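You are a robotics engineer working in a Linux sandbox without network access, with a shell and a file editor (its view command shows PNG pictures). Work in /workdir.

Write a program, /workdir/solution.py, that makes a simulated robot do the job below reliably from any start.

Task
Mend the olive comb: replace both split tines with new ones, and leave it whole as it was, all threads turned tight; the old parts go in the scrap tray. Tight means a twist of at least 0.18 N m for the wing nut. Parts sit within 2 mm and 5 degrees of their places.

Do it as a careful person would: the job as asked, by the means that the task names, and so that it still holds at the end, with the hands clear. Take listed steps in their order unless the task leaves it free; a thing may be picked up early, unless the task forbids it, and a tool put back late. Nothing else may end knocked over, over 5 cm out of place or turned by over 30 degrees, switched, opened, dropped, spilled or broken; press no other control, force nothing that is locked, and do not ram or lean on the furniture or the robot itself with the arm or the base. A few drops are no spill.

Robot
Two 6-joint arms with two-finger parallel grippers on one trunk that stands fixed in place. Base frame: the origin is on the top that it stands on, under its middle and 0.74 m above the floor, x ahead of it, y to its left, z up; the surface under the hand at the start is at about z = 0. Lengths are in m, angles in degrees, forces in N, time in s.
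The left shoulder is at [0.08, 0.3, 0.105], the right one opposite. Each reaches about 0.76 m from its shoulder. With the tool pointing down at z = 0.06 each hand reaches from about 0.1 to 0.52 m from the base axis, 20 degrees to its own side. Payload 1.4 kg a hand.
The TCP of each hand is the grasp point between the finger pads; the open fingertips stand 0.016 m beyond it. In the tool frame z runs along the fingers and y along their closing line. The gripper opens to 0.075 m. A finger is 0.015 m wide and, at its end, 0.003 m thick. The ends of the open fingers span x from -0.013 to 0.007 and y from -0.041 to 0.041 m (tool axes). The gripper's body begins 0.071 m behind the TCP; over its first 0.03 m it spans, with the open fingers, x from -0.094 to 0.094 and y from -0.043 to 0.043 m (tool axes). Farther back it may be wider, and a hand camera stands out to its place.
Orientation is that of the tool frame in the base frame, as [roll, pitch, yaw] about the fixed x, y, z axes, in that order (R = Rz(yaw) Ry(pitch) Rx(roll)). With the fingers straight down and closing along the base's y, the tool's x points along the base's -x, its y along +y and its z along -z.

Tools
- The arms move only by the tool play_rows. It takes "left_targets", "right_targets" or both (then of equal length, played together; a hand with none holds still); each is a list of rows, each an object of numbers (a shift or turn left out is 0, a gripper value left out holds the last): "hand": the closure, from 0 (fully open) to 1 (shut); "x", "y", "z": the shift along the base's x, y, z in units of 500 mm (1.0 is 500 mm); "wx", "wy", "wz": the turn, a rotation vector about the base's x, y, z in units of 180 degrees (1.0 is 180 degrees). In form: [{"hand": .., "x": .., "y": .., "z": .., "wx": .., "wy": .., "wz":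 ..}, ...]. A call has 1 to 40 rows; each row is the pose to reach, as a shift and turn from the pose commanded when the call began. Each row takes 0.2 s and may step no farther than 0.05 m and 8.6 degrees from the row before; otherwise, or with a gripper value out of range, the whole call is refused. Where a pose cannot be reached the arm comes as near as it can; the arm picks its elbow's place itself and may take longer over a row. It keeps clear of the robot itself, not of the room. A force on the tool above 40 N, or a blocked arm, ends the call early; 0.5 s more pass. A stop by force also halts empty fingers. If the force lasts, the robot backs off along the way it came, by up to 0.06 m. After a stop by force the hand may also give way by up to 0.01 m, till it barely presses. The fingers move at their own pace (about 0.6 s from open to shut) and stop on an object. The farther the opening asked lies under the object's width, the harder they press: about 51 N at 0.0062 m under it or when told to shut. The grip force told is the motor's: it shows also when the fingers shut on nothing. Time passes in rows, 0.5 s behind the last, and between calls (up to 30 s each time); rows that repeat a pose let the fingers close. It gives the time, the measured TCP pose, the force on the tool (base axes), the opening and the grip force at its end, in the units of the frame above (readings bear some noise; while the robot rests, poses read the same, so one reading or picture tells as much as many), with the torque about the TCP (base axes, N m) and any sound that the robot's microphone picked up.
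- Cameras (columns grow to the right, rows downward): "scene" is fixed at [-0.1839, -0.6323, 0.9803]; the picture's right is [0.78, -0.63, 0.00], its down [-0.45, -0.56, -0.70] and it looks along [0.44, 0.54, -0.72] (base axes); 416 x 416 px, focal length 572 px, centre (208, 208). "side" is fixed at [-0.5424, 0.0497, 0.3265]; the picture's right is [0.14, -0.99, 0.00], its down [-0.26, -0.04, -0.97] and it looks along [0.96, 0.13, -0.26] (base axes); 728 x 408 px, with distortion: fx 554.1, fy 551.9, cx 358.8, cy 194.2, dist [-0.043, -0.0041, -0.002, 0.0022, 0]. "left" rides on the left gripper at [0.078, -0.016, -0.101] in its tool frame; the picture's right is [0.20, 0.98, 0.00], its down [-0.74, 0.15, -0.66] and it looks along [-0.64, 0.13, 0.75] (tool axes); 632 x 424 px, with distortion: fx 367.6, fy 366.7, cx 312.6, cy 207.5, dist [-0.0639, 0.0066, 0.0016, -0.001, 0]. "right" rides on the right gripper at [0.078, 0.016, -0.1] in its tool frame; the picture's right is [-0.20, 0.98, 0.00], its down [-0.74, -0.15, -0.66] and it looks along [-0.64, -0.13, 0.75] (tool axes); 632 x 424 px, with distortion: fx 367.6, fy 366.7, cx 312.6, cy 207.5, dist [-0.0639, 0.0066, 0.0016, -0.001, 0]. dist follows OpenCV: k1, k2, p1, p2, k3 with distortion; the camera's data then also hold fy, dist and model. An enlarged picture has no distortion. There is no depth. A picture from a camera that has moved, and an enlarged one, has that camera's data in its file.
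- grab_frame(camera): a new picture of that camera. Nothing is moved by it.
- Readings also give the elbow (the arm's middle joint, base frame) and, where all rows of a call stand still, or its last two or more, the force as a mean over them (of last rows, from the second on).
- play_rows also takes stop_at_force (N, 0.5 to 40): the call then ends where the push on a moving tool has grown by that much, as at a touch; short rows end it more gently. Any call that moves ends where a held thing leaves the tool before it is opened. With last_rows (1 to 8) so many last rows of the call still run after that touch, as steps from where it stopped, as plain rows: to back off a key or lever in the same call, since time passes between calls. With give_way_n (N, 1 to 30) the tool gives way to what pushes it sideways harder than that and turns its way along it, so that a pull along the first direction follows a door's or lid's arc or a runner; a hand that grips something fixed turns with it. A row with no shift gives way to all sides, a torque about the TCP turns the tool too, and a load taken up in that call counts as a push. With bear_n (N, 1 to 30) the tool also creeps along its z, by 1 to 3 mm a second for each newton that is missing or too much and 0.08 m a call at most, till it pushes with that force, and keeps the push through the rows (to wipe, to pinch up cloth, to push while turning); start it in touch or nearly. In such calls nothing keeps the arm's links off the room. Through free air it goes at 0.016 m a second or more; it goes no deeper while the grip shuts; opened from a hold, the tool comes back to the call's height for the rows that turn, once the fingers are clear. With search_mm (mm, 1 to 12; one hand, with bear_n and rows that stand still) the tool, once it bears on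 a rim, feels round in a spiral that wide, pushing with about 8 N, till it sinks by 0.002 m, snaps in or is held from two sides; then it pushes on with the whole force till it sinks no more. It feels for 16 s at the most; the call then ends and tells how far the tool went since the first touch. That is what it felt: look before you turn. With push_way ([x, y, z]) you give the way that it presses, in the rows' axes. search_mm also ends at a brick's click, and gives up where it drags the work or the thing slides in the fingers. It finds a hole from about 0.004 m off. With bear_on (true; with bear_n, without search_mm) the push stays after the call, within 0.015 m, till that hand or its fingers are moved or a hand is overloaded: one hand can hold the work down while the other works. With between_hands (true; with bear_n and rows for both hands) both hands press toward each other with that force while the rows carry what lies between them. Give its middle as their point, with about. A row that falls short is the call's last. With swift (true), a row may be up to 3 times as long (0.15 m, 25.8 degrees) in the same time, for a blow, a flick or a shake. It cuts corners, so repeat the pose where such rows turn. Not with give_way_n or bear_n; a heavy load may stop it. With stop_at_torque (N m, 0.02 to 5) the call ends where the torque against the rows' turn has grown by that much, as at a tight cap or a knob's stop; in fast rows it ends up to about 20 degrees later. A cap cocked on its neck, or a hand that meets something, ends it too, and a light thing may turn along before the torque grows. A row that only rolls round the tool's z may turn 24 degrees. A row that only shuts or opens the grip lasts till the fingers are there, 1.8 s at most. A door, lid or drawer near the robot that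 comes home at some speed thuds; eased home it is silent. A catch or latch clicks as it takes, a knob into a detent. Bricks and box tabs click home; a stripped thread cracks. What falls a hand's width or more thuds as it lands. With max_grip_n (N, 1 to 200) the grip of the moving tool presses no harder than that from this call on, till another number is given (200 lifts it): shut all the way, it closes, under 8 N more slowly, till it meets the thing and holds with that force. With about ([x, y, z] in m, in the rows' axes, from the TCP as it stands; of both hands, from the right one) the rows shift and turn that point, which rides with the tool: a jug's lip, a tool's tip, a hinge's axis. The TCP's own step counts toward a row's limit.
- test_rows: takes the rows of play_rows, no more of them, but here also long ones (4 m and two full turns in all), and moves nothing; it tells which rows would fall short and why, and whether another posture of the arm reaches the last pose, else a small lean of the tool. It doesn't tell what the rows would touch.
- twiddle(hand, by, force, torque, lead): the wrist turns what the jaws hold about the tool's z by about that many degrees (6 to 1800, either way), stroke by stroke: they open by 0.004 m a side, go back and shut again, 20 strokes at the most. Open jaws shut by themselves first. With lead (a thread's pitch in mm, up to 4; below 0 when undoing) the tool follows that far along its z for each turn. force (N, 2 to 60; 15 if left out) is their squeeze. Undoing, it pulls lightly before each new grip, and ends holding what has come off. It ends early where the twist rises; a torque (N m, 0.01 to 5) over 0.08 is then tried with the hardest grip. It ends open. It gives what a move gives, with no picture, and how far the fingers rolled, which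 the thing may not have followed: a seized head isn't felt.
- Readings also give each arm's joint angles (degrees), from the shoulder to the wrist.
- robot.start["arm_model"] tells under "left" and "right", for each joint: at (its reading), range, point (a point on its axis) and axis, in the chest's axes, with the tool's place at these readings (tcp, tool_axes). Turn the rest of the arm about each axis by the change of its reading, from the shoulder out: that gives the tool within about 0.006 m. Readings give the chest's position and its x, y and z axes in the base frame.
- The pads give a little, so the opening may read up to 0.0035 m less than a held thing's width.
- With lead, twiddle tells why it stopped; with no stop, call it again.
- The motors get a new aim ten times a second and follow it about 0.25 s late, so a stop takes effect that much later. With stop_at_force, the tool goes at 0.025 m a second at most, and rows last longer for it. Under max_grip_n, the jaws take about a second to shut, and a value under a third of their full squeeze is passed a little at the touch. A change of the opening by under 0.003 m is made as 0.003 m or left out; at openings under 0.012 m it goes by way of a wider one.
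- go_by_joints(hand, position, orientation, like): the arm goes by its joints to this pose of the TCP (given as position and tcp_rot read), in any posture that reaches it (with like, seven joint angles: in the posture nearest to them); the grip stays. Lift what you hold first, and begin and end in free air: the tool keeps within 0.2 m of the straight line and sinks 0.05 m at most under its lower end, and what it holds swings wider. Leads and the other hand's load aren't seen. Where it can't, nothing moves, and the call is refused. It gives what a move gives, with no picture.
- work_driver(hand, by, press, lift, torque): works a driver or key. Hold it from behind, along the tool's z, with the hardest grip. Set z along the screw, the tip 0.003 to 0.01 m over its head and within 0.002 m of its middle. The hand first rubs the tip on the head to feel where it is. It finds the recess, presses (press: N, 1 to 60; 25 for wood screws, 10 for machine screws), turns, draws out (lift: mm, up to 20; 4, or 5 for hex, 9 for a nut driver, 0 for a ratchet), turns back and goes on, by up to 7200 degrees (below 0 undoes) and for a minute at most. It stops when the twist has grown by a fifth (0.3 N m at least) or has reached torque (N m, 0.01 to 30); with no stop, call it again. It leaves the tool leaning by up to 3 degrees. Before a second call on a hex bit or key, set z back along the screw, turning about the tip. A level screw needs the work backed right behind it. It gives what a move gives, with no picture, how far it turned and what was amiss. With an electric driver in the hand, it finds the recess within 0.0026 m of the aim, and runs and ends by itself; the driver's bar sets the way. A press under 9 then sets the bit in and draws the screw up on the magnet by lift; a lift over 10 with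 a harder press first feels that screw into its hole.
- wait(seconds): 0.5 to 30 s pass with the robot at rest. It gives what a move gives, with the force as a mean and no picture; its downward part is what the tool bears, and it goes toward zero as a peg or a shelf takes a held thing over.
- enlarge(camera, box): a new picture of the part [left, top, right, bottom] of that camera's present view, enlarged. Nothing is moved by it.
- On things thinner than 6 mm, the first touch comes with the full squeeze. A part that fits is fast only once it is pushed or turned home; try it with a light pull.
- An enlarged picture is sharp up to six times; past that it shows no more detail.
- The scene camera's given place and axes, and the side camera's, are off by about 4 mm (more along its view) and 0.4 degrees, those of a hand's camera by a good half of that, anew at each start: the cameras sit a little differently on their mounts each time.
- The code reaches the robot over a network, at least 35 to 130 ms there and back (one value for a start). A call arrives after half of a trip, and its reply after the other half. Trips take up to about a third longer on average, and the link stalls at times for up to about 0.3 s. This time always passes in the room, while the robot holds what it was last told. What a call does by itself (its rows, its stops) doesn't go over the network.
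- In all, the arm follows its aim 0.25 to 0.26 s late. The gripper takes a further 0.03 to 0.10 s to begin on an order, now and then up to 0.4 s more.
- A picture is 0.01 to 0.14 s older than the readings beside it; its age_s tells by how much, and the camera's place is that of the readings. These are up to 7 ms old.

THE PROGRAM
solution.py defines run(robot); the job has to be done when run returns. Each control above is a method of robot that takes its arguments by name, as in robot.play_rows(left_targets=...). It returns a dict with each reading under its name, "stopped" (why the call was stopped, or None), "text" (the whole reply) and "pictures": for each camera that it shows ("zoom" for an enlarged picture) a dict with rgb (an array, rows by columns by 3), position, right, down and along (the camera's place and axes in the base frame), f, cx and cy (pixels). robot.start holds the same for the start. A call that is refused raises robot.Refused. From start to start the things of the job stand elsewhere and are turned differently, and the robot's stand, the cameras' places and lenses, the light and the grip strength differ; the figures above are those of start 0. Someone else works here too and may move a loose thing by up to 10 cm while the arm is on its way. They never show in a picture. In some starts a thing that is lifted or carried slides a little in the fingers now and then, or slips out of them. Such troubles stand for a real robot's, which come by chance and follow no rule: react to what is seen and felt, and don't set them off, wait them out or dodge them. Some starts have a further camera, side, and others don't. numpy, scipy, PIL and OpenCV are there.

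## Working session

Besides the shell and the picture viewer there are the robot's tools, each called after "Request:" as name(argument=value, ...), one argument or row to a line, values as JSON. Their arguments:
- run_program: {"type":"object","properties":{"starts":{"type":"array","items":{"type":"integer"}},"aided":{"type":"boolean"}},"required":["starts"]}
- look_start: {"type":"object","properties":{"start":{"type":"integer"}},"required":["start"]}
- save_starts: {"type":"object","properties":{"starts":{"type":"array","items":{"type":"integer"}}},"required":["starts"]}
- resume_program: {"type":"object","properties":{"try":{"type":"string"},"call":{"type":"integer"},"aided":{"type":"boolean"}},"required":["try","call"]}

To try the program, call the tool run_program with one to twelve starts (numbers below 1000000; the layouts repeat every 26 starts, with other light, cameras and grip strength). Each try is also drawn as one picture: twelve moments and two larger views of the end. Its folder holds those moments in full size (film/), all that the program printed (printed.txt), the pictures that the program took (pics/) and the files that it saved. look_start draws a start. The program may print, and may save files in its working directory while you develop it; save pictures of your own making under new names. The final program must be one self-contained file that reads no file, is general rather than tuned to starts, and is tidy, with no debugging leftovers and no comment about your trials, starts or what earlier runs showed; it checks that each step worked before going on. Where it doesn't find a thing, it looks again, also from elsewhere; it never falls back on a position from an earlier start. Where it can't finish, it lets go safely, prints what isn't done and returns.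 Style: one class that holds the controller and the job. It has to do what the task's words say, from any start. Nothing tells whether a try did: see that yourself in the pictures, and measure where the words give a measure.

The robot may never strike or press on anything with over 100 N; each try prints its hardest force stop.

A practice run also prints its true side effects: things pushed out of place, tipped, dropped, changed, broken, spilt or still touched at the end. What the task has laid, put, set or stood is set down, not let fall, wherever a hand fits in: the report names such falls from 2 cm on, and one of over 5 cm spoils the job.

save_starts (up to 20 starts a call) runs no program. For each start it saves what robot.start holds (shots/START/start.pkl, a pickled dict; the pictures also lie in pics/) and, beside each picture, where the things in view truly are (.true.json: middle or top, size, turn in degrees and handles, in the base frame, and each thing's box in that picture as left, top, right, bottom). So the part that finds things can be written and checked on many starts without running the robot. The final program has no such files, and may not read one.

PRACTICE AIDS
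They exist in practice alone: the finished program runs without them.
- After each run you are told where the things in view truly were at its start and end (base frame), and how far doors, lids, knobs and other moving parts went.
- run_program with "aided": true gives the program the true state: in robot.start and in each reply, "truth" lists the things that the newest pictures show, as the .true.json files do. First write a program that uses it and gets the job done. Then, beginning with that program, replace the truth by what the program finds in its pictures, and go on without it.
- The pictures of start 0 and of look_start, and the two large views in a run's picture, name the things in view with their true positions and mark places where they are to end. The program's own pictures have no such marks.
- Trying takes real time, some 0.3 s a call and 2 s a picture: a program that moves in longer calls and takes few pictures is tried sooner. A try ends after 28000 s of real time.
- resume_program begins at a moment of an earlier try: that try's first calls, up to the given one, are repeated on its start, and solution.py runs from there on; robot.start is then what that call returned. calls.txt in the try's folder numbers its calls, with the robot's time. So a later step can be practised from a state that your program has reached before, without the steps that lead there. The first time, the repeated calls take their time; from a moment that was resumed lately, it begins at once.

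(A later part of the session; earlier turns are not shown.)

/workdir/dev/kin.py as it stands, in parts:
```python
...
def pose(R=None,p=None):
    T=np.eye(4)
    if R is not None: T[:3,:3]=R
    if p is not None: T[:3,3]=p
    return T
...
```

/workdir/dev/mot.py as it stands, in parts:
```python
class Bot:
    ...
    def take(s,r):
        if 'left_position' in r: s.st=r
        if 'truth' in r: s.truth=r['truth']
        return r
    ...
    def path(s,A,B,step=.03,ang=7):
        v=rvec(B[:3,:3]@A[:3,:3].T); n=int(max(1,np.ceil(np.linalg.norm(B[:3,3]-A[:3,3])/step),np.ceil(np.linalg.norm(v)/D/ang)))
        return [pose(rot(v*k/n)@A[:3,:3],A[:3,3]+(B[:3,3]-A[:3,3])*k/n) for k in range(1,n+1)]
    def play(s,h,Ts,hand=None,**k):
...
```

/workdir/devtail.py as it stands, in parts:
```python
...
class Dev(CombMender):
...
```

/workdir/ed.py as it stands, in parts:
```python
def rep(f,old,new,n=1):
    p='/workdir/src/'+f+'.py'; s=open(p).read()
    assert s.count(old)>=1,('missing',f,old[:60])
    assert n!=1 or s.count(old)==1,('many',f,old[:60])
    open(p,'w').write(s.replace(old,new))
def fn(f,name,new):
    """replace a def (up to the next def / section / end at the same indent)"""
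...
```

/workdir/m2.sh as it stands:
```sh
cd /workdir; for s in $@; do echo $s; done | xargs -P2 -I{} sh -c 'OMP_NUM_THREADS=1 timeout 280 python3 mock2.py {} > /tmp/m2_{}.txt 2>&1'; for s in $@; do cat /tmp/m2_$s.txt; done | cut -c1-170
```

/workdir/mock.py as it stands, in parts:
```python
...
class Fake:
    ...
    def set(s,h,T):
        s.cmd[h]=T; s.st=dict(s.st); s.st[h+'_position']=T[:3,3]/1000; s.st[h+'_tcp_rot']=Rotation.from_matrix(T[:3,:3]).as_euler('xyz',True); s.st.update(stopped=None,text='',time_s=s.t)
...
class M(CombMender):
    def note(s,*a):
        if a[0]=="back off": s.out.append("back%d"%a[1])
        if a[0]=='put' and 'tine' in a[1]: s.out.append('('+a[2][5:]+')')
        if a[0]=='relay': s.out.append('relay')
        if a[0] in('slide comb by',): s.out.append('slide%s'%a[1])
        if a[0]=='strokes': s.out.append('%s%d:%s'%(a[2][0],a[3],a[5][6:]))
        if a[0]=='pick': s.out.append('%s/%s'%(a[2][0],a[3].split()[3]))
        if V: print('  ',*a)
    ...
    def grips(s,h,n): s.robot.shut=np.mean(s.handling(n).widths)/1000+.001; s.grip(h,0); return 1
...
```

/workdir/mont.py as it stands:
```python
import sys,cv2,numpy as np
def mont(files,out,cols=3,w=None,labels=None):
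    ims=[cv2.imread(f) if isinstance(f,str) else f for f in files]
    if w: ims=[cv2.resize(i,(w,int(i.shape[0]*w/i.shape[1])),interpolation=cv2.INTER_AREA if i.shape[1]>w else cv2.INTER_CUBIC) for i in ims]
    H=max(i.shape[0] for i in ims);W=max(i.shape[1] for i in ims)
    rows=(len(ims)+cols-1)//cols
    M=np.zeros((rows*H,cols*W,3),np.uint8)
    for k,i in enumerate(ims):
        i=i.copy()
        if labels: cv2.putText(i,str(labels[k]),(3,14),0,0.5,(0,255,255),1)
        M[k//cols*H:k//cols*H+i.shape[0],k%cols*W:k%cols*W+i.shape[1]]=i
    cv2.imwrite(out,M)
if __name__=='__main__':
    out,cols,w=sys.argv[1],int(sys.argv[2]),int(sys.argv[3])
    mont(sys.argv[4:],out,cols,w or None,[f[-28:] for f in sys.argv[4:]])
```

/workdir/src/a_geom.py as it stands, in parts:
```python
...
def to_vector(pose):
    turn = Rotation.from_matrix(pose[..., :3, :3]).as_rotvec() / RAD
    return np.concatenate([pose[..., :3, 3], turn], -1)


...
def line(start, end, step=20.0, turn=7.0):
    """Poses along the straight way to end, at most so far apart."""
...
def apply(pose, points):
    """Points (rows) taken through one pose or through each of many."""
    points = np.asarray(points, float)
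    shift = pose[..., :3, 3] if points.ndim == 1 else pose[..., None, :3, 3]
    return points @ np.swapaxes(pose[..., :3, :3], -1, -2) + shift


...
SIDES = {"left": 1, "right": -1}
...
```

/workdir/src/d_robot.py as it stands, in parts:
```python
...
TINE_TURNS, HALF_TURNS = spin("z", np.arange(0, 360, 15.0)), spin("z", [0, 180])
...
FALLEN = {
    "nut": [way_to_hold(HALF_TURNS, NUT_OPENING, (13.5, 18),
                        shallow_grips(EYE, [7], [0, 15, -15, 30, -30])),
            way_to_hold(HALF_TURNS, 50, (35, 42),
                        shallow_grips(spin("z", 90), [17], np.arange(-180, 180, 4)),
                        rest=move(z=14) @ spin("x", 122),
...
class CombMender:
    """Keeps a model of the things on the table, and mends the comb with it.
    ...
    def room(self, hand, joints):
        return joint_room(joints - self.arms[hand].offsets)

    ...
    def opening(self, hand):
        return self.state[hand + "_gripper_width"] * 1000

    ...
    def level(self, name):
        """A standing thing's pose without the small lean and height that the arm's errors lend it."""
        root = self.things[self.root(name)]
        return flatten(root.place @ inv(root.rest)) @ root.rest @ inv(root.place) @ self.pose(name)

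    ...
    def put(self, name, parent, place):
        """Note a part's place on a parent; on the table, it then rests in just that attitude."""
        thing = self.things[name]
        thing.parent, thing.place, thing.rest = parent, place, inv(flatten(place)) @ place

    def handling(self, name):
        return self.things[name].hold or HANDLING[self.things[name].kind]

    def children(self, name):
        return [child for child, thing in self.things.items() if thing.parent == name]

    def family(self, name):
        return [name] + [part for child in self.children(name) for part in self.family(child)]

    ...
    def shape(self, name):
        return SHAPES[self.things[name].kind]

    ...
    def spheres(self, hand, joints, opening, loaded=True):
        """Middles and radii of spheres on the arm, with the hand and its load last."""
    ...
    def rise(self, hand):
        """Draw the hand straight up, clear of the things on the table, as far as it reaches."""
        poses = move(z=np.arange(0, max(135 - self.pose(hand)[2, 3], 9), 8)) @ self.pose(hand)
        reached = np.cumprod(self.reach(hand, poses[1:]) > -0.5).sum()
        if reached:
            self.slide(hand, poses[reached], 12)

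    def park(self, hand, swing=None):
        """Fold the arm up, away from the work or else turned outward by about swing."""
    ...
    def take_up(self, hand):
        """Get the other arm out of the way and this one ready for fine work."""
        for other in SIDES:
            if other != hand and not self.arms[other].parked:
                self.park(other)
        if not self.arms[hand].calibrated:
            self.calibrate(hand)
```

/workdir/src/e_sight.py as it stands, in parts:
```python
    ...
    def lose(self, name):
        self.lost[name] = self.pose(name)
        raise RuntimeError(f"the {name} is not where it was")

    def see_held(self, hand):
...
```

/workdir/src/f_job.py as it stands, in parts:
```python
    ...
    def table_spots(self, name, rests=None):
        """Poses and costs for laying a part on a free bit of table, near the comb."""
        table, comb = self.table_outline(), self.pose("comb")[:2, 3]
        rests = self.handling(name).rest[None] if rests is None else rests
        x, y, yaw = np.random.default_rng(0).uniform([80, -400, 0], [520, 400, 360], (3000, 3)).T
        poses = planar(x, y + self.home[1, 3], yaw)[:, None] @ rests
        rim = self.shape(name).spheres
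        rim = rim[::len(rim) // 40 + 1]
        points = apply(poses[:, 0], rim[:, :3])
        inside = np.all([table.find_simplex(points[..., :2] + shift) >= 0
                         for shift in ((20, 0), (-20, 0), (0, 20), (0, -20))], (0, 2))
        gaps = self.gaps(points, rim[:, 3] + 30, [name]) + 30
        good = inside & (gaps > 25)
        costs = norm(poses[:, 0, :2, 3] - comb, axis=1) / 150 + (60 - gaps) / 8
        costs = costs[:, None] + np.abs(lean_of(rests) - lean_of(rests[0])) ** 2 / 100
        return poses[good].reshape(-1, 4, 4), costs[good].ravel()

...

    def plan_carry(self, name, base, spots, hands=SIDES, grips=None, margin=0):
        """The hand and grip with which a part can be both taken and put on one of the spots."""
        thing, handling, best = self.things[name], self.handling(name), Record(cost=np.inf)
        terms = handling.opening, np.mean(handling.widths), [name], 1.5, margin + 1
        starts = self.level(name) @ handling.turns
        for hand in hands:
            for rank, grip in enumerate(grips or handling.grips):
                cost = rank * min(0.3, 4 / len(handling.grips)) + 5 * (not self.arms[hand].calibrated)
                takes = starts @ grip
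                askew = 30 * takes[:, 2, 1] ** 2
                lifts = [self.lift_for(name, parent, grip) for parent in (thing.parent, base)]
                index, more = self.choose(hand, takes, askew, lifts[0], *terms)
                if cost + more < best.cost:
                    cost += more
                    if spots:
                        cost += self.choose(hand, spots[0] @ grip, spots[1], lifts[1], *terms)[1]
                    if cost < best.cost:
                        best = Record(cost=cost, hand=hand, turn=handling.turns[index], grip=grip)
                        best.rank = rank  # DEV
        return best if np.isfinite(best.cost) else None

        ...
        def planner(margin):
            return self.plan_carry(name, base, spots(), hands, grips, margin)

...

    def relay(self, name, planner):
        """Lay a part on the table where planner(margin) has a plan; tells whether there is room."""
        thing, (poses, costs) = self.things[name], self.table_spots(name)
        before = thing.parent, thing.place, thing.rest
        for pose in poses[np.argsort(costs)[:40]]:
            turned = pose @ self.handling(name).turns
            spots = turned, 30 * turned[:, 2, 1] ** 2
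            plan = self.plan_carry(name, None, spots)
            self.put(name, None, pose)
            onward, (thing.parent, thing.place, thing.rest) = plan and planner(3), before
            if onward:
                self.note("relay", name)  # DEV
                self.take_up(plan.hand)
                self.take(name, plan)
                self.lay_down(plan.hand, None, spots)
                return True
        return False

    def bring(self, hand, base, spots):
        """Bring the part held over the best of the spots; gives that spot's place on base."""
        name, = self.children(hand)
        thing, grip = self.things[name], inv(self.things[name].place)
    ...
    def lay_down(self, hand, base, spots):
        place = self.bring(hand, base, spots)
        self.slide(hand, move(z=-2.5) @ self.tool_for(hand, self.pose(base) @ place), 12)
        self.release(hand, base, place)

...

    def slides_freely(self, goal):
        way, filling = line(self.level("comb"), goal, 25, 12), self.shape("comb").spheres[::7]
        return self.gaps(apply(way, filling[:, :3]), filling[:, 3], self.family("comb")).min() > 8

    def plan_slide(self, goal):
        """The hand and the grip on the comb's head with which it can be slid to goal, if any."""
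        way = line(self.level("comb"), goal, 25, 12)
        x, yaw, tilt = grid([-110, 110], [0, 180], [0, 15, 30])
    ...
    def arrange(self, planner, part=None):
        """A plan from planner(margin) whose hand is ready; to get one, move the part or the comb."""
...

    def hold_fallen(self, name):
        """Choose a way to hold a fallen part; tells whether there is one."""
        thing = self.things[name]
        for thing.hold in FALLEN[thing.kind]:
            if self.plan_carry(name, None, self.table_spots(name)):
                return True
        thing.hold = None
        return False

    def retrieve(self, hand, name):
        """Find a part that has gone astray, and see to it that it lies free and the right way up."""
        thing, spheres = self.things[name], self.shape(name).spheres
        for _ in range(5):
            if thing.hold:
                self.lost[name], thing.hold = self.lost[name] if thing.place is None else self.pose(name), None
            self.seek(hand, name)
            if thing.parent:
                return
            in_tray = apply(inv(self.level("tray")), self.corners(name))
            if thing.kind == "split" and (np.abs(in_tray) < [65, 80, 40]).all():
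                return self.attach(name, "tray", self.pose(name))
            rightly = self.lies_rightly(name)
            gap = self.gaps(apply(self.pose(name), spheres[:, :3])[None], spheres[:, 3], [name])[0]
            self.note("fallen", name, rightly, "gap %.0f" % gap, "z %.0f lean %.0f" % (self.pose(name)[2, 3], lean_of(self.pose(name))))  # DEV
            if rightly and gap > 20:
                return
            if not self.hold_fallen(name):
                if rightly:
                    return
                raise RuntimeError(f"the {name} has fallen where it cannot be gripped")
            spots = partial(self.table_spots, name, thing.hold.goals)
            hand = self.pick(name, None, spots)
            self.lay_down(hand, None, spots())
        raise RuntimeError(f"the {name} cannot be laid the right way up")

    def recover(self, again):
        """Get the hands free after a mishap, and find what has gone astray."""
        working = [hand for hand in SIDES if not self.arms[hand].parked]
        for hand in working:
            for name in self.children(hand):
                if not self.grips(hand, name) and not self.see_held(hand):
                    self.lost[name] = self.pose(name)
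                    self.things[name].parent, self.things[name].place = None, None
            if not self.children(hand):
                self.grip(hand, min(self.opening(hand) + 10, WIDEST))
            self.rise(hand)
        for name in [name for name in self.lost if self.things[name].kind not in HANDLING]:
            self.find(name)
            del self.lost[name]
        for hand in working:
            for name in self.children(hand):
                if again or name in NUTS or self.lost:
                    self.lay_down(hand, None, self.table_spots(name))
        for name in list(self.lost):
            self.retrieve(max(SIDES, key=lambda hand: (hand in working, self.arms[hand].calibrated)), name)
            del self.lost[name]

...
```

```bash
cd /workdir && cat ed.py && cat mock.py && cat mockall.sh && cat build.py && cat devtail.py && cat probe.py
```

```text
def rep(f,old,new,n=1):
    p='/workdir/src/'+f+'.py'; s=open(p).read()
    assert s.count(old)>=1,('missing',f,old[:60])
    assert n!=1 or s.count(old)==1,('many',f,old[:60])
    open(p,'w').write(s.replace(old,new))
def fn(f,name,new):
    """replace a def (up to the next def / section / end at the same indent)"""
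    import re
    p='/workdir/src/'+f+'.py'; s=open(p).read()
    m=re.search(r'^( *)def '+name+r'\(',s,re.M); assert m,('missing',f,name)
    ind=m.group(1); e=re.compile(r'\n+(?=^ {0,%d}[^ \n)])'%len(ind),re.M).search(s,m.end())
    end=e.start() if e else len(s.rstrip('\n'))
    a=m.start()
    if not new.strip(): s=s[:a].rstrip('\n')+s[end:]
    else: s=s[:a]+new.strip('\n')+s[end:]
    open(p,'w').write(s)
from nu import *
import traceback
class Fake:
    class Refused(Exception): pass
    def __init__(s,st):
        s.start=pickle.load(open(f'/workdir/shots/{st}/start.pkl','rb')); s.st=dict(s.start); s.t=0; s.cmd={}; s.worst=(99,)
    def set(s,h,T):
        s.cmd[h]=T; s.st=dict(s.st); s.st[h+'_position']=T[:3,3]/1000; s.st[h+'_tcp_rot']=Rotation.from_matrix(T[:3,:3]).as_euler('xyz',True); s.st.update(stopped=None,text='',time_s=s.t)
    def go_by_joints(s,hand,position,orientation,like): s.t+=1; s.set(hand,s.m.reading(hand)); return s.st
    def play_rows(s,swift=False,**k):
        (key,rows),=k.items(); h=key.split('_')[0]; C=s.cmd[h]; P=[C]
        for r in rows:
            T=from_vector([0,0,0,r['wx']*180,r['wy']*180,r['wz']*180])@C; T[:3,3]=C[:3,3]+500*np.array([r['x'],r['y'],r['z']]); d=difference(P[-1],T); P.append(T)
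            if norm(d[:3])>(150 if swift else 50) or norm(d[3:])>(25.8 if swift else 8.6): raise Exception('step too long %s'%d)
            if 'hand' in r: s.st[h+'_gripper_width']=(1-r['hand'])*.075 or s.shut
        q=inverse(BASES[h],np.array(P[1:])); room=joint_room(q).min()
        if room<-.3: print('   LIMIT',s.m.title,room.round(1),q[joint_room(q).argmin()])
        s.t+=.2*len(rows)+.6; s.set(h,P[-1]); return s.st
class M(CombMender):
    def note(s,*a):
        if a[0]=="back off": s.out.append("back%d"%a[1])
        if a[0]=='put' and 'tine' in a[1]: s.out.append('('+a[2][5:]+')')
        if a[0]=='relay': s.out.append('relay')
        if a[0] in('slide comb by',): s.out.append('slide%s'%a[1])
        if a[0]=='strokes': s.out.append('%s%d:%s'%(a[2][0],a[3],a[5][6:]))
        if a[0]=='pick': s.out.append('%s/%s'%(a[2][0],a[3].split()[3]))
        if V: print('  ',*a)
    def checkpoint(s,t): s.title=t
    def keep(s,v): pass
    def find(s,*n):
        for k,T in truth(s.n).items(): s.things[k].place=T
    def calibrate(s,h):
        av=[]
        for i in range(5): s.travel(h,s.viewpoint(h,s.landmarks('comb'),75,av),75); av.append(s.joints(h))
        o=np.random.default_rng(SEED*1000+s.n*2+(h=='left')).normal(0,[.5,.5,.7,2.4,1.2,2.7]); s.arms[h].offsets=o; s.arms[h].base=true_base(h,o)
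        s.arms[h].calibrated=True; s.orange={'tine 2':[0],'tine 5':[0],'tine 1':[1]}
    def see(s,h,n): return 1
    def see_held(s,h): pass
    def nut_on_stud(s,v,n): return 1
    def grips(s,h,n): s.robot.shut=np.mean(s.handling(n).widths)/1000+.001; s.grip(h,0); return 1
    def slide_comb(s,g): s.robot.shut=.047; CombMender.slide_comb(s,g)
    def comes_off(s,h,n,p):
        if s.things[n].place[2,3]>49.5: s.attach(n,h,s.pose(n)); s.slide(h,move(z=11)@p); return True
    def tighten(s,h,n,st,a):
        s.turn(h,n,st,a,180); return s.things[n].place[2,3]<41.7
    def plug_in(s,h,place): s.slide(h,s.tool_for(h,s.pose('comb')@place)); return 1
    slip_on=plug_in
    def sits(s,h,n): return 1
    def hover(s,h,p,t): s.slide(h,s.tool_for(h,s.pose('comb')@p)); return 0
    def route(s,h,g,o):
        try: return CombMender.route(s,h,g,o)
        except RuntimeError:
            e=np.array([s.joints(h),g]); print('   ROUTE',s.title,e,s.clearance(h,e,o),s.clearance(h,e,o,(),False),s.tool(h,e)[:,:3,3],o); pickle.dump((s.things,s.arms,s.state,h,g,o),open('/tmp/route.pkl','wb')); raise
    def choose(s,h,P,c,*a,**k):
        r=CombMender.choose(s,h,P,c,*a,**k)
        if r[0] is None and V and sys._getframe(1).f_code.co_name=='bring':
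            q=s.posture(h,P); ok=s.room(h,q)>1.5; print('   bring',len(P),ok.sum(),np.sort(s.clearance(h,q[ok],a[1],(),False))[-5:] if ok.any() else '')
        return r
    def command(s,h,j,o=None):
        r=joint_room(j-s.arms[h].offsets).min()
        if r<-1.5 and sys._getframe(3).f_code.co_name!='turn': s.out.append('CLIP%.0f:%s'%(r,sys._getframe(2).f_code.co_name))
        CombMender.command(s,h,j,o)
    def play(s,h,*a,**k):
        s.arms[h].lag=np.full(6,1e-3); s.arms[h].sag=np.zeros(6); CombMender.play(s,h,*a,**k)
    def park(s,h,*a):
        CombMender.park(s,h,*a)
        if V or len(s.out)<1: s.out.append('P%s%s'%(h[0],s.pose(h)[:2,3].round().astype(int)))
    def trouble(s):
        s.nr+=1; s.out.append('TROUBLE:'+str(sys.exc_info()[1]))
        if V: print(traceback.format_exc()[-0:].count('line'))
        if s.nr>3: print(s.n,*s.out,'FAILED',s.title); sys.exit()
V='v' in sys.argv
import os
SEED=int(os.environ.get('SEED',0))
for n in ([int(a) for a in sys.argv[1:] if a!='v'] or range(26))*(__name__=='__main__'):
    r=Fake(n); m=r.m=M(r); m.n=n; m.out=[]; m.nr=0; t0=time.time(); m.mend()
    print(n,*m.out,'sim %.0f cpu %.0f'%(r.t,time.time()-t0),flush=True)
cd /workdir; for s in ${@:-$(seq 0 25)}; do echo $s; done | xargs -P2 -I{} sh -c 'OMP_NUM_THREADS=1 timeout 250 python3 mock.py {} > /tmp/mock_{}.txt 2>&1 || echo "{} timeout/crash" >> /tmp/mock_{}.txt'
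for s in ${@:-$(seq 0 25)}; do grep -v "^The comb" /tmp/mock_$s.txt | uniq | tail -4| cut -c1-200; done
"""build.py [final] [stop=TITLE] [troubles=N] [resume=RUN:CALL] [extra=file]"""
import sys,re,base64,zlib,glob
o=dict((a.split('=',1)+[1])[:2] for a in sys.argv[1:])
parts=[open(f).read().strip('\n') for f in sorted(glob.glob('/workdir/src/?_*.py'))]
src=''
for p in parts: src+=('' if not src else '\n\n' if p.startswith(' ') else '\n\n\n')+p
src+='\n'
if 'final' in o:
    src=''.join(l for l in src.splitlines(True) if '# DEV' not in l)
else:
    saved=''
    if 'resume' in o:
        r,c=o['resume'].split(':'); d,=glob.glob(f'/workdir/runs/{r}*'); saved=base64.b64encode(zlib.compress(open(f'{d}/k/cp{int(c):04d}.pkl','rb').read())).decode(); print('resume',d.split('/')[-1],c)
    src+=f"\nSAVED={saved!r}\nSTOP={o.get('stop','')!r}\nTROUBLES={o.get('troubles',0)}\n"+open('/workdir/devtail.py').read()
    if 'extra' in o: src+=open(o['extra']).read()
compile(src,'solution.py','exec'); open('/workdir/solution.py','w').write(src); print(len(src.splitlines()),'lines')

import pickle, os, time, base64, zlib, traceback
class Counted:
    def __init__(s, robot, n):
        s.robot, s.n, s.start, s.Refused, s.t, s.last, s.log = robot, n, robot.start, robot.Refused, robot.start["time_s"], None, []
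    def __getattr__(s, k):
        def call(**a):
            s.n += 1
            r = s.last = getattr(s.robot, k)(**a); s.t = r.get("time_s", s.t)
            s.log.append((s.n, k, a, {q: v for q, v in r.items() if q != "pictures"}))
            if r.get("stopped") or any(w in r.get("text", "") for w in ("leant", "sound", "thud", "out of reach", "left the")):
                s.dev.note("TEXT", r.get("stopped"), r["text"][:200].replace("\n", " | "))
            return r
        return call
class Dev(CombMender):
    KEEP = ("things", "arms", "lenses", "whites", "orange", "split", "lost", "home", "leaflet_doubt", "free_space", "rng")
    def __init__(s, robot):
        s.logf = open("log.txt", "w"); os.makedirs("k", exist_ok=True); s.view = None; s.skip = None; s.cpu = time.process_time()
        np.set_printoptions(precision=2, suppress=True, linewidth=200)
        saved = pickle.loads(zlib.decompress(base64.b64decode(SAVED))) if SAVED else None
        robot = Counted(robot, saved["n"] if saved else 0); robot.dev = s
        if saved:
            now = robot.start; robot.start = dict(now, pictures=saved["lenses"])
        CombMender.__init__(s, robot)
        if saved:
            for k, t in saved["things"].items():
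                t.__dict__.update(dict(s.things[k].__dict__, **t.__dict__))
                if t.kind in ("tine", "split"): t.rest = LYING
            saved["lost"] = dict.fromkeys(saved["lost"]) if isinstance(saved["lost"], set) else saved["lost"]; saved["troubles"] = 0
            s.skip = saved.pop("title"); saved.pop("n"); s.__dict__.update(saved)
    def note(s, *a):
        print("%d %.0f" % (s.robot.n, s.robot.t), *a, file=s.logf, flush=True)
    def tamper(s,hand,seat,trim): return seat
    def flush(s):
        v = s.view
        if v is not None:
            im = np.clip(v.image[..., ::-1], 0, 255).astype(np.uint8)
            for P, w in getattr(v, "marks", [])[-2:]:
                for p, t in zip(P * 16, w):
                    cv2.circle(im, (int(p[0]), int(p[1])), 14, (255, 255, 0) if t > .4 else (255, 0, 255), -1, cv2.LINE_AA, 4)
            cv2.imwrite("k/%04d.jpg" % v.n, im)
    def keep(s, view):
        s.flush(); s.view = view; view.n = s.robot.n
        pic = s.robot.last["pictures"]["zoom"]
        pickle.dump(dict(things=s.things, arms=s.arms, state={k: v for k, v in s.state.items() if k != "pictures"}, camera=view.camera, white=view.white, truth=s.robot.last.get("truth"),
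                         pic=dict(pic, rgb=cv2.imencode(".jpg", pic["rgb"], [1, 97, cv2.IMWRITE_JPEG_SAMPLING_FACTOR, cv2.IMWRITE_JPEG_SAMPLING_FACTOR_444])[1])), open("k/%04d.pkl" % view.n, "wb"))
    def checkpoint(s, title):
        if s.skip:
            if s.skip != title:
                return True
            s.skip = None
        s.note("=====", title, "cpu %.0f" % (time.process_time() - s.cpu))
        d = {k: v for k, v in s.__dict__.items() if k not in ("robot", "state", "logf", "view", "skip", "cpu")}
        d["lenses"] = {k: dict(v, rgb=v["rgb"] * 0) for k, v in s.lenses.items()}
        pickle.dump(dict(d, title=title, n=s.robot.n), open("k/cp%04d.pkl" % s.robot.n, "wb"))
        if STOP and title.startswith(STOP):
            raise KeyboardInterrupt
    def trouble(s):
        s.note("TROUBLE", traceback.format_exc().strip().split("\n")[-1], [l.split()[-1] for l in traceback.format_exc().split("\n") if ", in " in l])
        s.troubles = getattr(s, "troubles", 0) + 1
        if s.troubles > TROUBLES:
            raise KeyboardInterrupt
def run(robot):
    m = Dev(robot)
    try:
        m.mend()
    except KeyboardInterrupt:
        print("stopped for study")
    except Exception:
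        m.note(traceback.format_exc()); print(traceback.format_exc()[-300:])
    m.note("===== end"); m.flush(); pickle.dump(m.robot.log, open("calls.pkl", "wb"))

def truth_(s, name):
    t = s.robot.last["truth"]; t = t["things"] if isinstance(t, dict) else t
    c = [x for x in t if x["name"] == "olive comb"][0]; p = s.pose(name)[:2, 3] / 1000
    n = min([x for x in t if x["name"] == "wing nut"], key=lambda x: norm(x["centre"][:2] - p))
    return wrap(n["yaw"] - c["yaw"]), c["yaw"]
def probe(s, name, way):
    plan = s.prepare_strokes(name, s.things[name].place[0, 3]); hand = plan.hand
    start, angle = s.grip_nut(name, plan, way, True)
    s.follow(hand, np.array([start] * 3), press=HOLD_DOWN * eased(2))
    n0, c0 = truth_(s, name); out = []; turned = 0
    while abs(turned) < min(50, abs(angle)):
        turned += way * 2
        s.follow(hand, s.screw(name, np.array([turned])) @ start, press=HOLD_DOWN)
        n, c = truth_(s, name)
        out.append("%d:%d,%d,%.2f" % (abs(turned), way * wrap(n - n0), way * wrap(c - c0), -way * s.state[hand + "_ft_torque"][2]))
        if abs(wrap(c - c0)) > 3 or abs(wrap(n - n0)) > 7: break
    s.note("PROBE", name, way, *out)
    end = s.screw(name, turned - way * 3) @ start
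    s.follow(hand, np.array([end] * 3), press=np.linspace(HOLD_DOWN, 0, 3))
    s.attach(name, "comb", s.screw(name, wrap(n - n0)) @ s.pose(name))
    s.follow(hand, s.way_back(name, end, 0), NUT_OPENING)
def steps_(s):
    yield from CombMender.steps(s)
    for name in NUTS[::-1]: yield "probe " + name, probe, s, name, -1
Dev.steps = steps_
```

```bash
cd /workdir && cat > /tmp/e1.py <<'EOF'
import sys; sys.path.insert(0,'/workdir')
from ed import *
rep('f_job','rests = self.handling(name).rest[None] if rests is None else rests','rests = self.handling(name).rest @ HALF_TURNS if rests is None else rests')
fn('f_job','slides_freely','''
    def slides_freely(self, goal):
        way, filling = line(self.level("comb"), goal, 25, 12), self.shape("comb").spheres[::7]
        way = np.vstack([[self.level("comb")], way])
        gaps = self.gaps(apply(way, filling[:, :3]), filling[:, 3], self.family("comb"))
        return gaps[1:].min() > min(gaps[0], 8)
''')
fn('f_job','hold_fallen','''
    def plan_rescue(self, name, margin=0):
        """Choose a way to hold a fallen part; gives the plan for taking it so, if there is one."""
        thing = self.things[name]
        for thing.hold in FALLEN[thing.kind]:
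            plan = self.plan_carry(name, None, self.table_spots(name), margin=margin)
            if plan:
                return plan
        thing.hold = None
        return None
''')
rep('f_job','''            if thing.hold:
                self.lost[name], thing.hold = self.lost[name] if thing.place is None else self.pose(name), None
''','''            if thing.hold:
                self.lost[name], thing.hold = self.pose(name), None
''')
rep('f_job','''            if rightly and gap > 20:
                return
            if not self.hold_fallen(name):
                if rightly:
                    return
                raise''','''            if rightly and (gap > 20 or not self.plan_rescue(name)):
                return
            if not self.arrange(partial(self.plan_rescue, name)):
                raise''')
rep('f_job','''                    self.lost[name] = self.pose(name)
                    self.things[name].parent, self.things[name].place = None, None
''','''                    self.lost[name], thing = self.pose(name), self.things[name]
                    thing.parent = thing.place = thing.hold = None
''')
rep('f_job','''            self.rise(hand)
        for name in [name''','''            self.rise(hand)
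        for hand in set(SIDES) - set(working) if again else ():
            self.park(hand, 80)
        for name in [name''')
EOF
python3 /tmp/e1.py && python3 build.py troubles=25 && cat nu.py && time bash m2.sh 2 10 11 12
```

```text
2371 lines
import pickle,json,time,sys
exec(''.join(open('/workdir/src/%s.py'%f).read() for f in('a_geom','b_shapes','c_vision','d_robot','e_sight','f_job')))
from mont import mont
np.set_printoptions(precision=2,suppress=True,linewidth=200)
def paint(view,scale=1):
    im=cv2.resize(np.clip(view.image[...,::-1],0,255).astype(np.uint8),None,fx=scale,fy=scale)
    for P,w in getattr(view,'marks',[]):
        for p,t in zip(((P+.5)*scale-.5)*16,w): cv2.circle(im,(int(p[0]),int(p[1])),14,(255,255,0) if t>.4 else (255,0,255),-1,cv2.LINE_AA,4)
    return im
def wire(im,view,solids,T,col=(0,0,255),scale=1):
    for s in solids:
        for a,b in zip(s.starts,s.ends): cv2.line(im,*[tuple((project(view,apply(inv(view.pose)@T,p))*scale).astype(int).tolist()) for p in(a,b)],col,1,cv2.LINE_AA)
def truth(s):
    t=json.load(open(f'/workdir/shots/{s}/pics/000_scene.true.json'))['things']; o={}
    P=lambda x:planar(x['centre'][0]*1000,x['centre'][1]*1000,x['yaw'])
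    for x in t:
        if 'centre' in x:
            k={'keeper bar':'comb','scrap tray':'tray','leaflet':'leaflet'}.get(x['name'])
            if k: o[k]=P(x)
    o['block']=flatten(np.mean([P(x) for x in t if x['name']=='tine' and abs(x['centre'][2]-.054)<.002],0)); return o
def offline(s):
    m=CombMender(Record(start=pickle.load(open(f'/workdir/shots/{s}/start.pkl','rb')))); m.note=lambda *a:None
    for k,T in truth(s).items(): m.things[k].place=T
    return m
import glob
def replay(run,n):
    """the model and view as they were at a look"""
    d,=glob.glob(f'/workdir/runs/{run}'); k=pickle.load(open(f'{d}/k/{n:04d}.pkl','rb')); s=int(d.split('start')[-1])
    m=CombMender(Record(start=pickle.load(open(f'/workdir/shots/{s%26}/start.pkl','rb')))); m.note=lambda *a:None; m.keep=lambda v:None
    for a,b in k['things'].items(): m.things[a].__dict__.update(b.__dict__)
    m.arms,m.state=k['arms'],k['state']; cam=k['camera']; m.truth=k['truth']
    pic=dict(k['pic'],rgb=cv2.imdecode(k['pic']['rgb'],1)); m.robot.enlarge=lambda **a:{'pictures':{'zoom':pic}}; m.whites[cam]=k['white']
    return m,m.look(cam)
2 nut side ok at[362. 145.] g25 l/25 L30 1s
2 split FAIL no way to carry the tine 2 at[507. 190.] g20 4s
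2 spare ok at[452.  36.] g6 relay l/9 r/6 relay r/9 l/8 back4 6s
10 nut side ok at[256. 278.] g30 l/67 L36 2s
10 bar edge ok at[301. 261.] g11 l/1 L55 1s
10 split ok at[451.  86.] g30 slide[ 6. -3.  5.] l/10 (84) 2s
10 spare FAIL no way to carry the first spare at[412. 368.] g22 2s
11 nut side ok at[189. 187.] g19 relay l/21 l/25 L30 4s
11 split ok at[214. -38.] g13 l/5 (94) r/8 (82) 3s
11 spare ok at[131.   2.] g19 r/6 r/9 1s
12 nut side ok at[571. 171.] g30 l/25 L30 1s
12 nut down FAIL no way to carry the first nut at[346. 377.] g30 88s
12 split ok at[232. 366.] g30 l/8 (84) 1s
12 spare ok at[485. 356.] g28 relay l/10 l/8 1s
real	2m17.200s
user	2m53.826s
sys	0m13.614s
```

```bash
cd /workdir && cat > /tmp/t3.py <<'EOF'
import sys; sys.path.insert(0,'/workdir')
from mock import *
def load(n,case):
    r=Fake(n); m=r.m=M(r); m.n=n; m.out=[]
    m.things,m.arms,m.state,m.home=pickle.load(open(f'/tmp/f_{n}_{case}.pkl','rb')); m.leaflet_doubt=8; return m
for n,case,name in((2,'split','tine 2'),(10,'spare','first spare'),(12,'nutdown','first nut')):
    m=load(n,case); print(n,case,{k:to_vector(m.pose(k)).round()[[0,1,5]].tolist() for k in('comb','block','tray','leaflet')},m.pose(name)[:3,2:].T,{h:(m.arms[h].parked,m.pose(h)[:3,3].round()) for h in SIDES})
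    H=m.handling(name)
    for h in SIDES:
        ok=[i for i,g in enumerate(H.grips) if m.plan_carry(name,None,None,[h],[g])]
        ok2=[i for i in ok if m.plan_carry(name,None,m.table_spots(name),[h],[H.grips[i]])]
        print(h,ok,ok2)
    print('rescue',m.plan_rescue(name) is not None)
EOF
python3 /tmp/t3.py
```

```text
Traceback (most recent call last):
  File "/tmp/t3.py", line 2, in <module>
    from mock import *
  File "/workdir/mock.py", line 75, in <module>
    for n in ([int(a) for a in sys.argv[1:] if a!='v'] or range(26))*(__name__=='__main__'):
             ~~~~~~~~~~~~~~~~~~~~~~~~~~~~~~~~~~~~~~~~~~~~~~~~~~~~~~~^^~~~~~~~~~~~~~~~~~~~~~
TypeError: unsupported operand type(s) for *: 'range' and 'bool'
```

```bash
cd /workdir && python3 /tmp/t3.py 0
```

```text
2 split {'comb': [420.0, 55.0, -94.0], 'block': [275.0, 140.0, -90.0], 'tray': [193.0, -506.0, -97.0], 'leaflet': [598.0, -147.0, -96.0]} [[ -0.98   0.2   -0.08]
 [507.28 190.85   9.91]] {'left': (False, array([216.,  -3.,  59.])), 'right': (True, array([ 273., -300.,  175.]))}
left [10] [10]
right [] []
rescue True
10 spare {'comb': [431.0, 246.0, -156.0], 'block': [576.0, 400.0, -135.0], 'tray': [178.0, -53.0, -98.0], 'leaflet': [526.0, -47.0, -138.0]} [[  0.99   0.09  -0.08]
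 [412.18 366.96   9.91]] {'left': (False, array([175., -37.,  73.])), 'right': (True, array([ 270., -337.,  175.]))}
left [] []
right [] []
rescue True
12 nutdown {'comb': [355.0, 238.0, -141.0], 'block': [576.0, 400.0, -135.0], 'tray': [270.0, -64.0, -104.0], 'leaflet': [639.0, 31.0, -132.0]} [[  0.     0.    -1.  ]
 [345.58 377.18  21.9 ]] {'left': (False, array([459., 183.,  82.])), 'right': (True, array([ 273., -300.,  175.]))}
left [0, 1, 2, 3, 4, 5, 85, 86, 87, 88, 89] [85, 86]
right [] []
rescue True
```

```bash
cd /workdir && cat > /tmp/e1.py <<'EOF'
import sys; sys.path.insert(0,'/workdir')
from ed import *
fn('f_job','relay','''
    def relay(self, name, planner):
        """Lay a part on the table where planner(margin) has a plan; tells whether there is room."""
        thing, handling = self.things[name], self.handling(name)
        before = thing.parent, thing.place, thing.rest
        poses, costs = self.table_spots(name, handling.rest[None])
        grips = [grip for grip in handling.grips if self.plan_carry(name, grips=[grip])]
        for pose in poses[np.argsort(costs)[:120]] if grips else ():
            turned = pose @ handling.turns
            spots = turned, 30 * turned[:, 2, 1] ** 2
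            plan = self.plan_carry(name, None, spots, grips=grips)
            self.put(name, None, pose)
            onward, (thing.parent, thing.place, thing.rest) = plan and planner(3), before
            if onward:
                self.note("relay", name)  # DEV
                self.take_up(plan.hand)
                self.take(name, plan)
                self.lay_down(plan.hand, None, spots)
                return True
        return False
''')
rep('f_job','def plan_carry(self, name, base, spots, hands','def plan_carry(self, name, base=None, spots=None, hands')
rep('f_job','if rightly and (gap > 20 or not self.plan_rescue(name)):','if rightly and (gap > 20 and self.plan_carry(name, margin=3) or not self.plan_rescue(name)):')
EOF
python3 /tmp/e1.py && time bash m2.sh 2 10 11 12 0 1 3 4 5 6 7 8 9
```

```text
2 nut side ok at[362. 145.] g25 l/25 L30 1s
2 split ok at[507. 190.] g20 relay l/0 (94) r/7 (82) 2s
2 spare ok at[452.  36.] g6 relay l/1 r/6 relay r/0 l/8 back4 3s
10 nut side ok at[256. 278.] g30 l/67 L36 2s
10 bar edge ok at[301. 261.] g11 l/1 L55 1s
10 split ok at[451.  86.] g30 l/6 (94) l/6 (82) 2s
10 spare ok at[412. 368.] g22 relay l/2 l/6 l/8 2s
11 nut side ok at[189. 187.] g19 relay l/1 l/25 L30 3s
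11 split ok at[214. -38.] g13 l/5 (94) r/8 (82) 3s
11 spare ok at[131.   2.] g19 r/6 r/9 1s
12 nut side ok at[571. 171.] g30 l/25 L30 2s
12 nut down ok at[346. 377.] g30 relay l/7 r/25 L30 21s
12 split ok at[232. 366.] g30 l/8 (72) 1s
12 spare ok at[485. 356.] g28 relay l/0 l/8 0s
0 nut side ok at[300. 320.] g30 l/25 L30 1s
0 nut down FAIL the first nut has fallen where it cannot be gripped at[583. 330.] g20 26s
0 split ok at[215. 288.] g30 l/7 (71) 1s
0 spare ok at[523. 243.] g15 l/7 l/9 1s
1 nut side ok at[366.  -0.] g30 l/25 L30 2s
1 bar edge ok at[424. 176.] g12 l/4 L55 1s
1 split ok at[322.  98.] g9 r/22 (94) r/10 (84) 3s
1 spare ok at[129. 164.] g30 relay r/0 l/8 1s
3 nut side ok at[301. 254.] g30 relay l/9 l/25 L30 3s
3 nut down ok at[343. 247.] g30 relay l/11 l/25 L30 3s
3 split ok at[185. 104.] g19 l/6 (94) l/7 (82) 2s
3 spare ok at[328. 196.] g30 relay l/1 r/9 3s
4 nut side ok at[374. 209.] g9 slide[-13.  -7.   1.] relay l/1 r/25 L30 7s
4 bar edge ok at[426.  80.] g30 l/1 L55 1s
4 split ok at[344. -70.] g5 r/6 (94) r/10 (83) 2s
   ROUTE spare [[ 93.26  28.77  82.96  67.83 -36.5   89.27]
 [ 94.5  -32.63 143.77  44.74 -28.27  46.61]] [18.98 18.33] [18.98 18.33] [[ 94.18 113.75  61.39]
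 [ 88.41 -87.46  61.36]] 10.249999999999998
4 spare FAIL no free way for the right arm at[396.  91.] g2 l/7 relay r/1 5s
5 nut side ok at[208.  52.] g30 r/25 L36 3s
5 split ok at[332. 346.] g6 l/14 (94) l/7 (72) 2s
5 spare ok at[392.  12.] g30 r/9 0s
6 nut side ok at[ 388. -103.] g5 slide[-2. 12. -4.] relay r/2 l/25 L30 9s
6 nut down ok at[ 171. -115.] g30 relay r/11 r/25 L30 13s
6 split ok at[233. 222.] g30 r/10 (68) 1s
6 spare ok at[229. -92.] g9 l/6 l/9 2s
7 nut side ok at[353. 185.] g30 l/24 L36 3s
7 bar edge ok at[259. 406.] g30 l/1 L55 1s
7 split ok at[345. 203.] g2 r/6 (94) l/7 (80) 2s
7 spare ok at[369. 420.] g11 l/6 l/8 1s
8 nut side ok at[474. 277.] g30 relay l/0 l/67 L36 2s
8 split ok at[447.  76.] g23 l/10 (82) 1s
8 spare ok at[482. 267.] g19 relay l/0 l/8 1s
9 nut side ok at[227. 218.] g23 relay l/0 l/67 L36 5s
9 nut down ok at[297.  95.] g30 relay l/7 l/25 L30 8s
9 split ok at[328.  44.] g30 l/7 (75) 1s
9 spare ok at[619. 144.] g19 l/5 l/9 1s
real	3m2.547s
user	5m45.136s
sys	0m8.365s
```

```bash
cd /workdir && cat > drop.py <<'EOF'

import sys as _sys
def play_(s, hand, way, openings=None, press=0.0, trim=0.0):
    held = s.children(hand)
    if "todrop" not in s.__dict__:
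        g = np.random.default_rng(int(abs(s.robot.start["left_position"][1]) * 1e4))
        s.todrop = {("nut", g.integers(4)), (["split", "tine"][g.integers(2)], g.integers(2))} | ({("bar", g.integers(2))} if g.random() < .3 else set()); s.count = {}
        s.note("todrop", s.todrop)
    if held and _sys._getframe(1).f_code.co_name == "travel" and not s.lost and s.fresh:
        kind = s.things[held[0]].kind; s.fresh = False
        n = s.count[kind] = s.count.get(kind, -1) + 1
        if (kind, n) in s.todrop:
            k = int(len(way) * np.random.default_rng(s.robot.n).uniform(0.1, .8)); way = way[:k + 2]
            CombMender.play(s, hand, way, [0] * k + [s.opening(hand) + 12] * (len(way) - k))
            s.note("DROPPED", held, s.pose(hand)[:3, 3].round())
            raise RuntimeError("let fall for practice")
    CombMender.play(s, hand, way, openings, press, trim)
Dev.play = play_
_cp = Dev.checkpoint
def cp_(s, title):
    s.fresh = True
    return _cp(s, title)
Dev.checkpoint = cp_
EOF
cat drop.py probe.py > dp.py; python3 build.py troubles=25 extra=dp.py; (timeout 560 bash mockall.sh 2>&1 | cut -c1-150)
```

```text
2422 lines
0 Pr[ 339 -251] l6:5.0 l18:3.4 l/1 l/0 (75) l/0 (70) l/5 l/3 l/1 l6:5.0 l/0 l6:5.0 l18:3.4 l/0 l18:3.4 l6:5.0 sim 607 cpu 11
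1 Pr[ 374 -245] l18:3.2 l18:3.4 l/0 r/0 (72) r/0 (82) l/1 l/1 l/0 l18:3.2 l/0 l18:3.2 r18:3.5 relay l/1 r/0 r18:3.5 l18:3.2 sim 626 cpu 12
2 Pr[ 273 -300] l18:3.4 r18:2.0 l/2 r/0 (75) r/0 (75) l/1 l/3 l/2 l18:3.4 l/0 l18:3.4 r18:2.0 r/0 r18:2.0 l18:3.4 sim 628 cpu 11
3 back2 l6:2.2 l18:3.2 l/1 l/0 (72) l/0 (82) l/3 l/1 l/1 l6:2.2 l/0 l6:2.2 l18:3.2 l/0 l18:3.2 l6:2.2 sim 603 cpu 12
4 back2 l18:3.2 l6:3.0 l/1 r/0 (72) r/2 (66) l/1 l/1 l/1 l18:3.2 l/0 l18:3.2 l6:3.0 l/0 l6:3.0 l18:3.2 sim 604 cpu 13
5 back3 slide[  6. -12.   8.] l0:4.9 l18:2.4 l/0 l/0 (78) l/0 (71) l/3 l/1 l/0 l0:4.9 l/0 l0:4.9 l18:2.4 l/0 l18:2.4 l0:4.9 sim 613 cpu 29
6 back4 r18:3.2 r12:0.7 r/0 r/0 (72) r/0 (68) r/1 r/1 r/0 r18:3.2 r/0 r18:3.2 r12:0.7 r/0 r12:0.7 r18:3.2 sim 602 cpu 14
7 Pr[ 245 -407] slide[ 13. -31.  12.] l18:3.3 l18:3.3 l/0 l/2 (72) l/0 (77) l/1 l/1 l/0 l18:3.3 l/0 l18:3.3 l18:3.3 l/0 l18:3.3 l18:3.3 sim 618 cpu 47
8 back2 slide[-49.  30.  -7.] l6:3.1 l18:3.2 l/2 l/0 (76) l/0 (75) l/5 l/3 l/2 l6:3.1 l/0 l6:3.1 l18:3.2 l/0 l18:3.2 l6:3.1 sim 627 cpu 41
9 Pr[ 273 -300] l6:5.6 l18:2.7 l/1 l/0 (80) l/0 (82) l/5 l/3 l/1 l6:5.6 l/0 l6:5.6 l18:2.7 l/0 l18:2.7 l6:5.6 sim 603 cpu 9
10 back2 slide[-11.   0.   4.] l6:2.5 l18:2.6 l/1 l/0 (82) l/0 (78) l/3 l/3 l/1 l6:2.5 l/0 l6:2.5 l18:2.6 l/0 l18:2.6 l6:2.5 sim 611 cpu 12
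11 Pr[ 197 -463] slide[ 18. -15.  -5.] l18:2.4 l6:2.2 l/2 r/0 (80) r/0 (78) l/1 l/1 l/2 l18:2.4 l/0 l18:2.4 r18:3.2 r/0 r18:3.2 l18:2.4 sim 621 cpu 38
12 Pr[ 273 -300] slide[-87. -41.  21.] l6:3.5 l18:3.2 l/2 l/0 (81) l/0 (77) l/7 l/3 l/2 l6:3.5 l/0 l6:3.5 l18:3.2 l/0 l18:3.2 l6:3.5 sim 623 cpu 39
13 Pr[ 261 -373] l18:3.4 l18:3.2 l/0 l/0 (78) l/0 (79) l/5 l/3 l/0 l18:3.4 l/0 l18:3.4 l18:3.2 l/0 l18:3.2 l18:3.4 sim 599 cpu 10
14 Pr[ 223 -437] back3 slide[-31.   4.   9.] l18:2.3 l6:2.7 l/2 r/3 (46) r/0 (36) l/1 l/1 l/2 l18:2.3 l/0 l18:2.3 l6:2.7 l/0 l6:2.7 l18:2.3 sim 625 cp
15 Pr[ 133 -501] back3 l18:2.3 r0:5.2 r/1 l/0 (70) r/0 (75) r/1 r/1 r/1 r18:3.2 r/0 r18:3.2 r0:5.2 r/0 r0:5.2 r18:3.2 sim 621 cpu 12
16 Pr[  60 -513] back2 l18:3.3 r0:3.3 r/0 r/0 (75) r/2 (65) r/1 r/1 r/0 l18:3.3 l/0 l18:3.3 r0:3.3 r/0 r0:3.3 l18:3.3 sim 623 cpu 13
17 Pr[ 374 -245] slide[15. -2.  4.] l6:7.1 l18:2.7 l/1 l/0 (67) l/0 (69) l/3 l/1 l/1 l6:7.1 l/0 l6:7.1 l18:2.7 l/0 l18:2.7 l6:7.1 sim 606 cpu 20
18 back5 slide[  5.  29. -10.] l18:2.7 l18:3.2 l/0 l/3 (64) l/3 (66) l/3 l/3 l/0 l18:2.7 l/0 l18:2.7 l18:3.2 l/0 l18:3.2 l18:2.7 sim 606 cpu 37
19 back3 r6:2.4 l6:6.8 r/1 r/0 (77) r/0 (81) l/1 r/5 r/1 r6:2.4 r/0 r6:2.4 l6:6.8 l/0 l6:6.8 r6:2.4 sim 632 cpu 13
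20 Pr[ 378 -300] l18:3.1 l6:6.1 l/1 r/0 (71) r/0 (76) l/1 l/1 l/1 l18:3.1 l/0 l18:3.1 l6:6.1 l/0 l6:6.1 l18:3.1 sim 605 cpu 13
21 Pr[ 245 -407] slide[ 9. 11.  3.] l18:3.3 l18:3.2 l/0 l/0 (80) l/0 (71) l/1 l/1 l/0 l18:3.3 l/0 l18:3.3 l18:3.2 l/0 l18:3.2 l18:3.3 sim 604 cpu 16
22 back3 slide[ 7. -9.  5.] l0:6.4 l18:3.2 l/1 l/2 (72) l/2 (69) l/3 l/3 l/1 l0:6.4 l/0 l0:6.4 l18:3.2 l/0 l18:3.2 l0:6.4 sim 614 cpu 18
23 Pr[ 197 -463] slide[-1. -7. -5.] r18:3.2 r18:3.4 r/0 r/0 (79) r/0 (73) l/1 r/5 r/0 r18:3.2 r/0 r18:3.2 r18:3.4 r/0 r18:3.4 r18:3.2 sim 630 cpu 15
24 Pr[ 270 -337] l18:3.4 l18:3.2 l/0 l/0 (79) l/0 (71) l/5 l/3 l/0 l18:3.4 l/0 l18:3.4 l18:3.2 l/0 l18:3.2 l18:3.4 sim 602 cpu 9
25 Pr[ 270 -337] l6:7.6 l18:3.4 l/1 l/0 (78) l/2 (69) l/3 l/3 l/1 l6:7.6 l/0 l6:7.6 l18:3.4 l/0 l18:3.4 l6:7.6 sim 601 cpu 10
```

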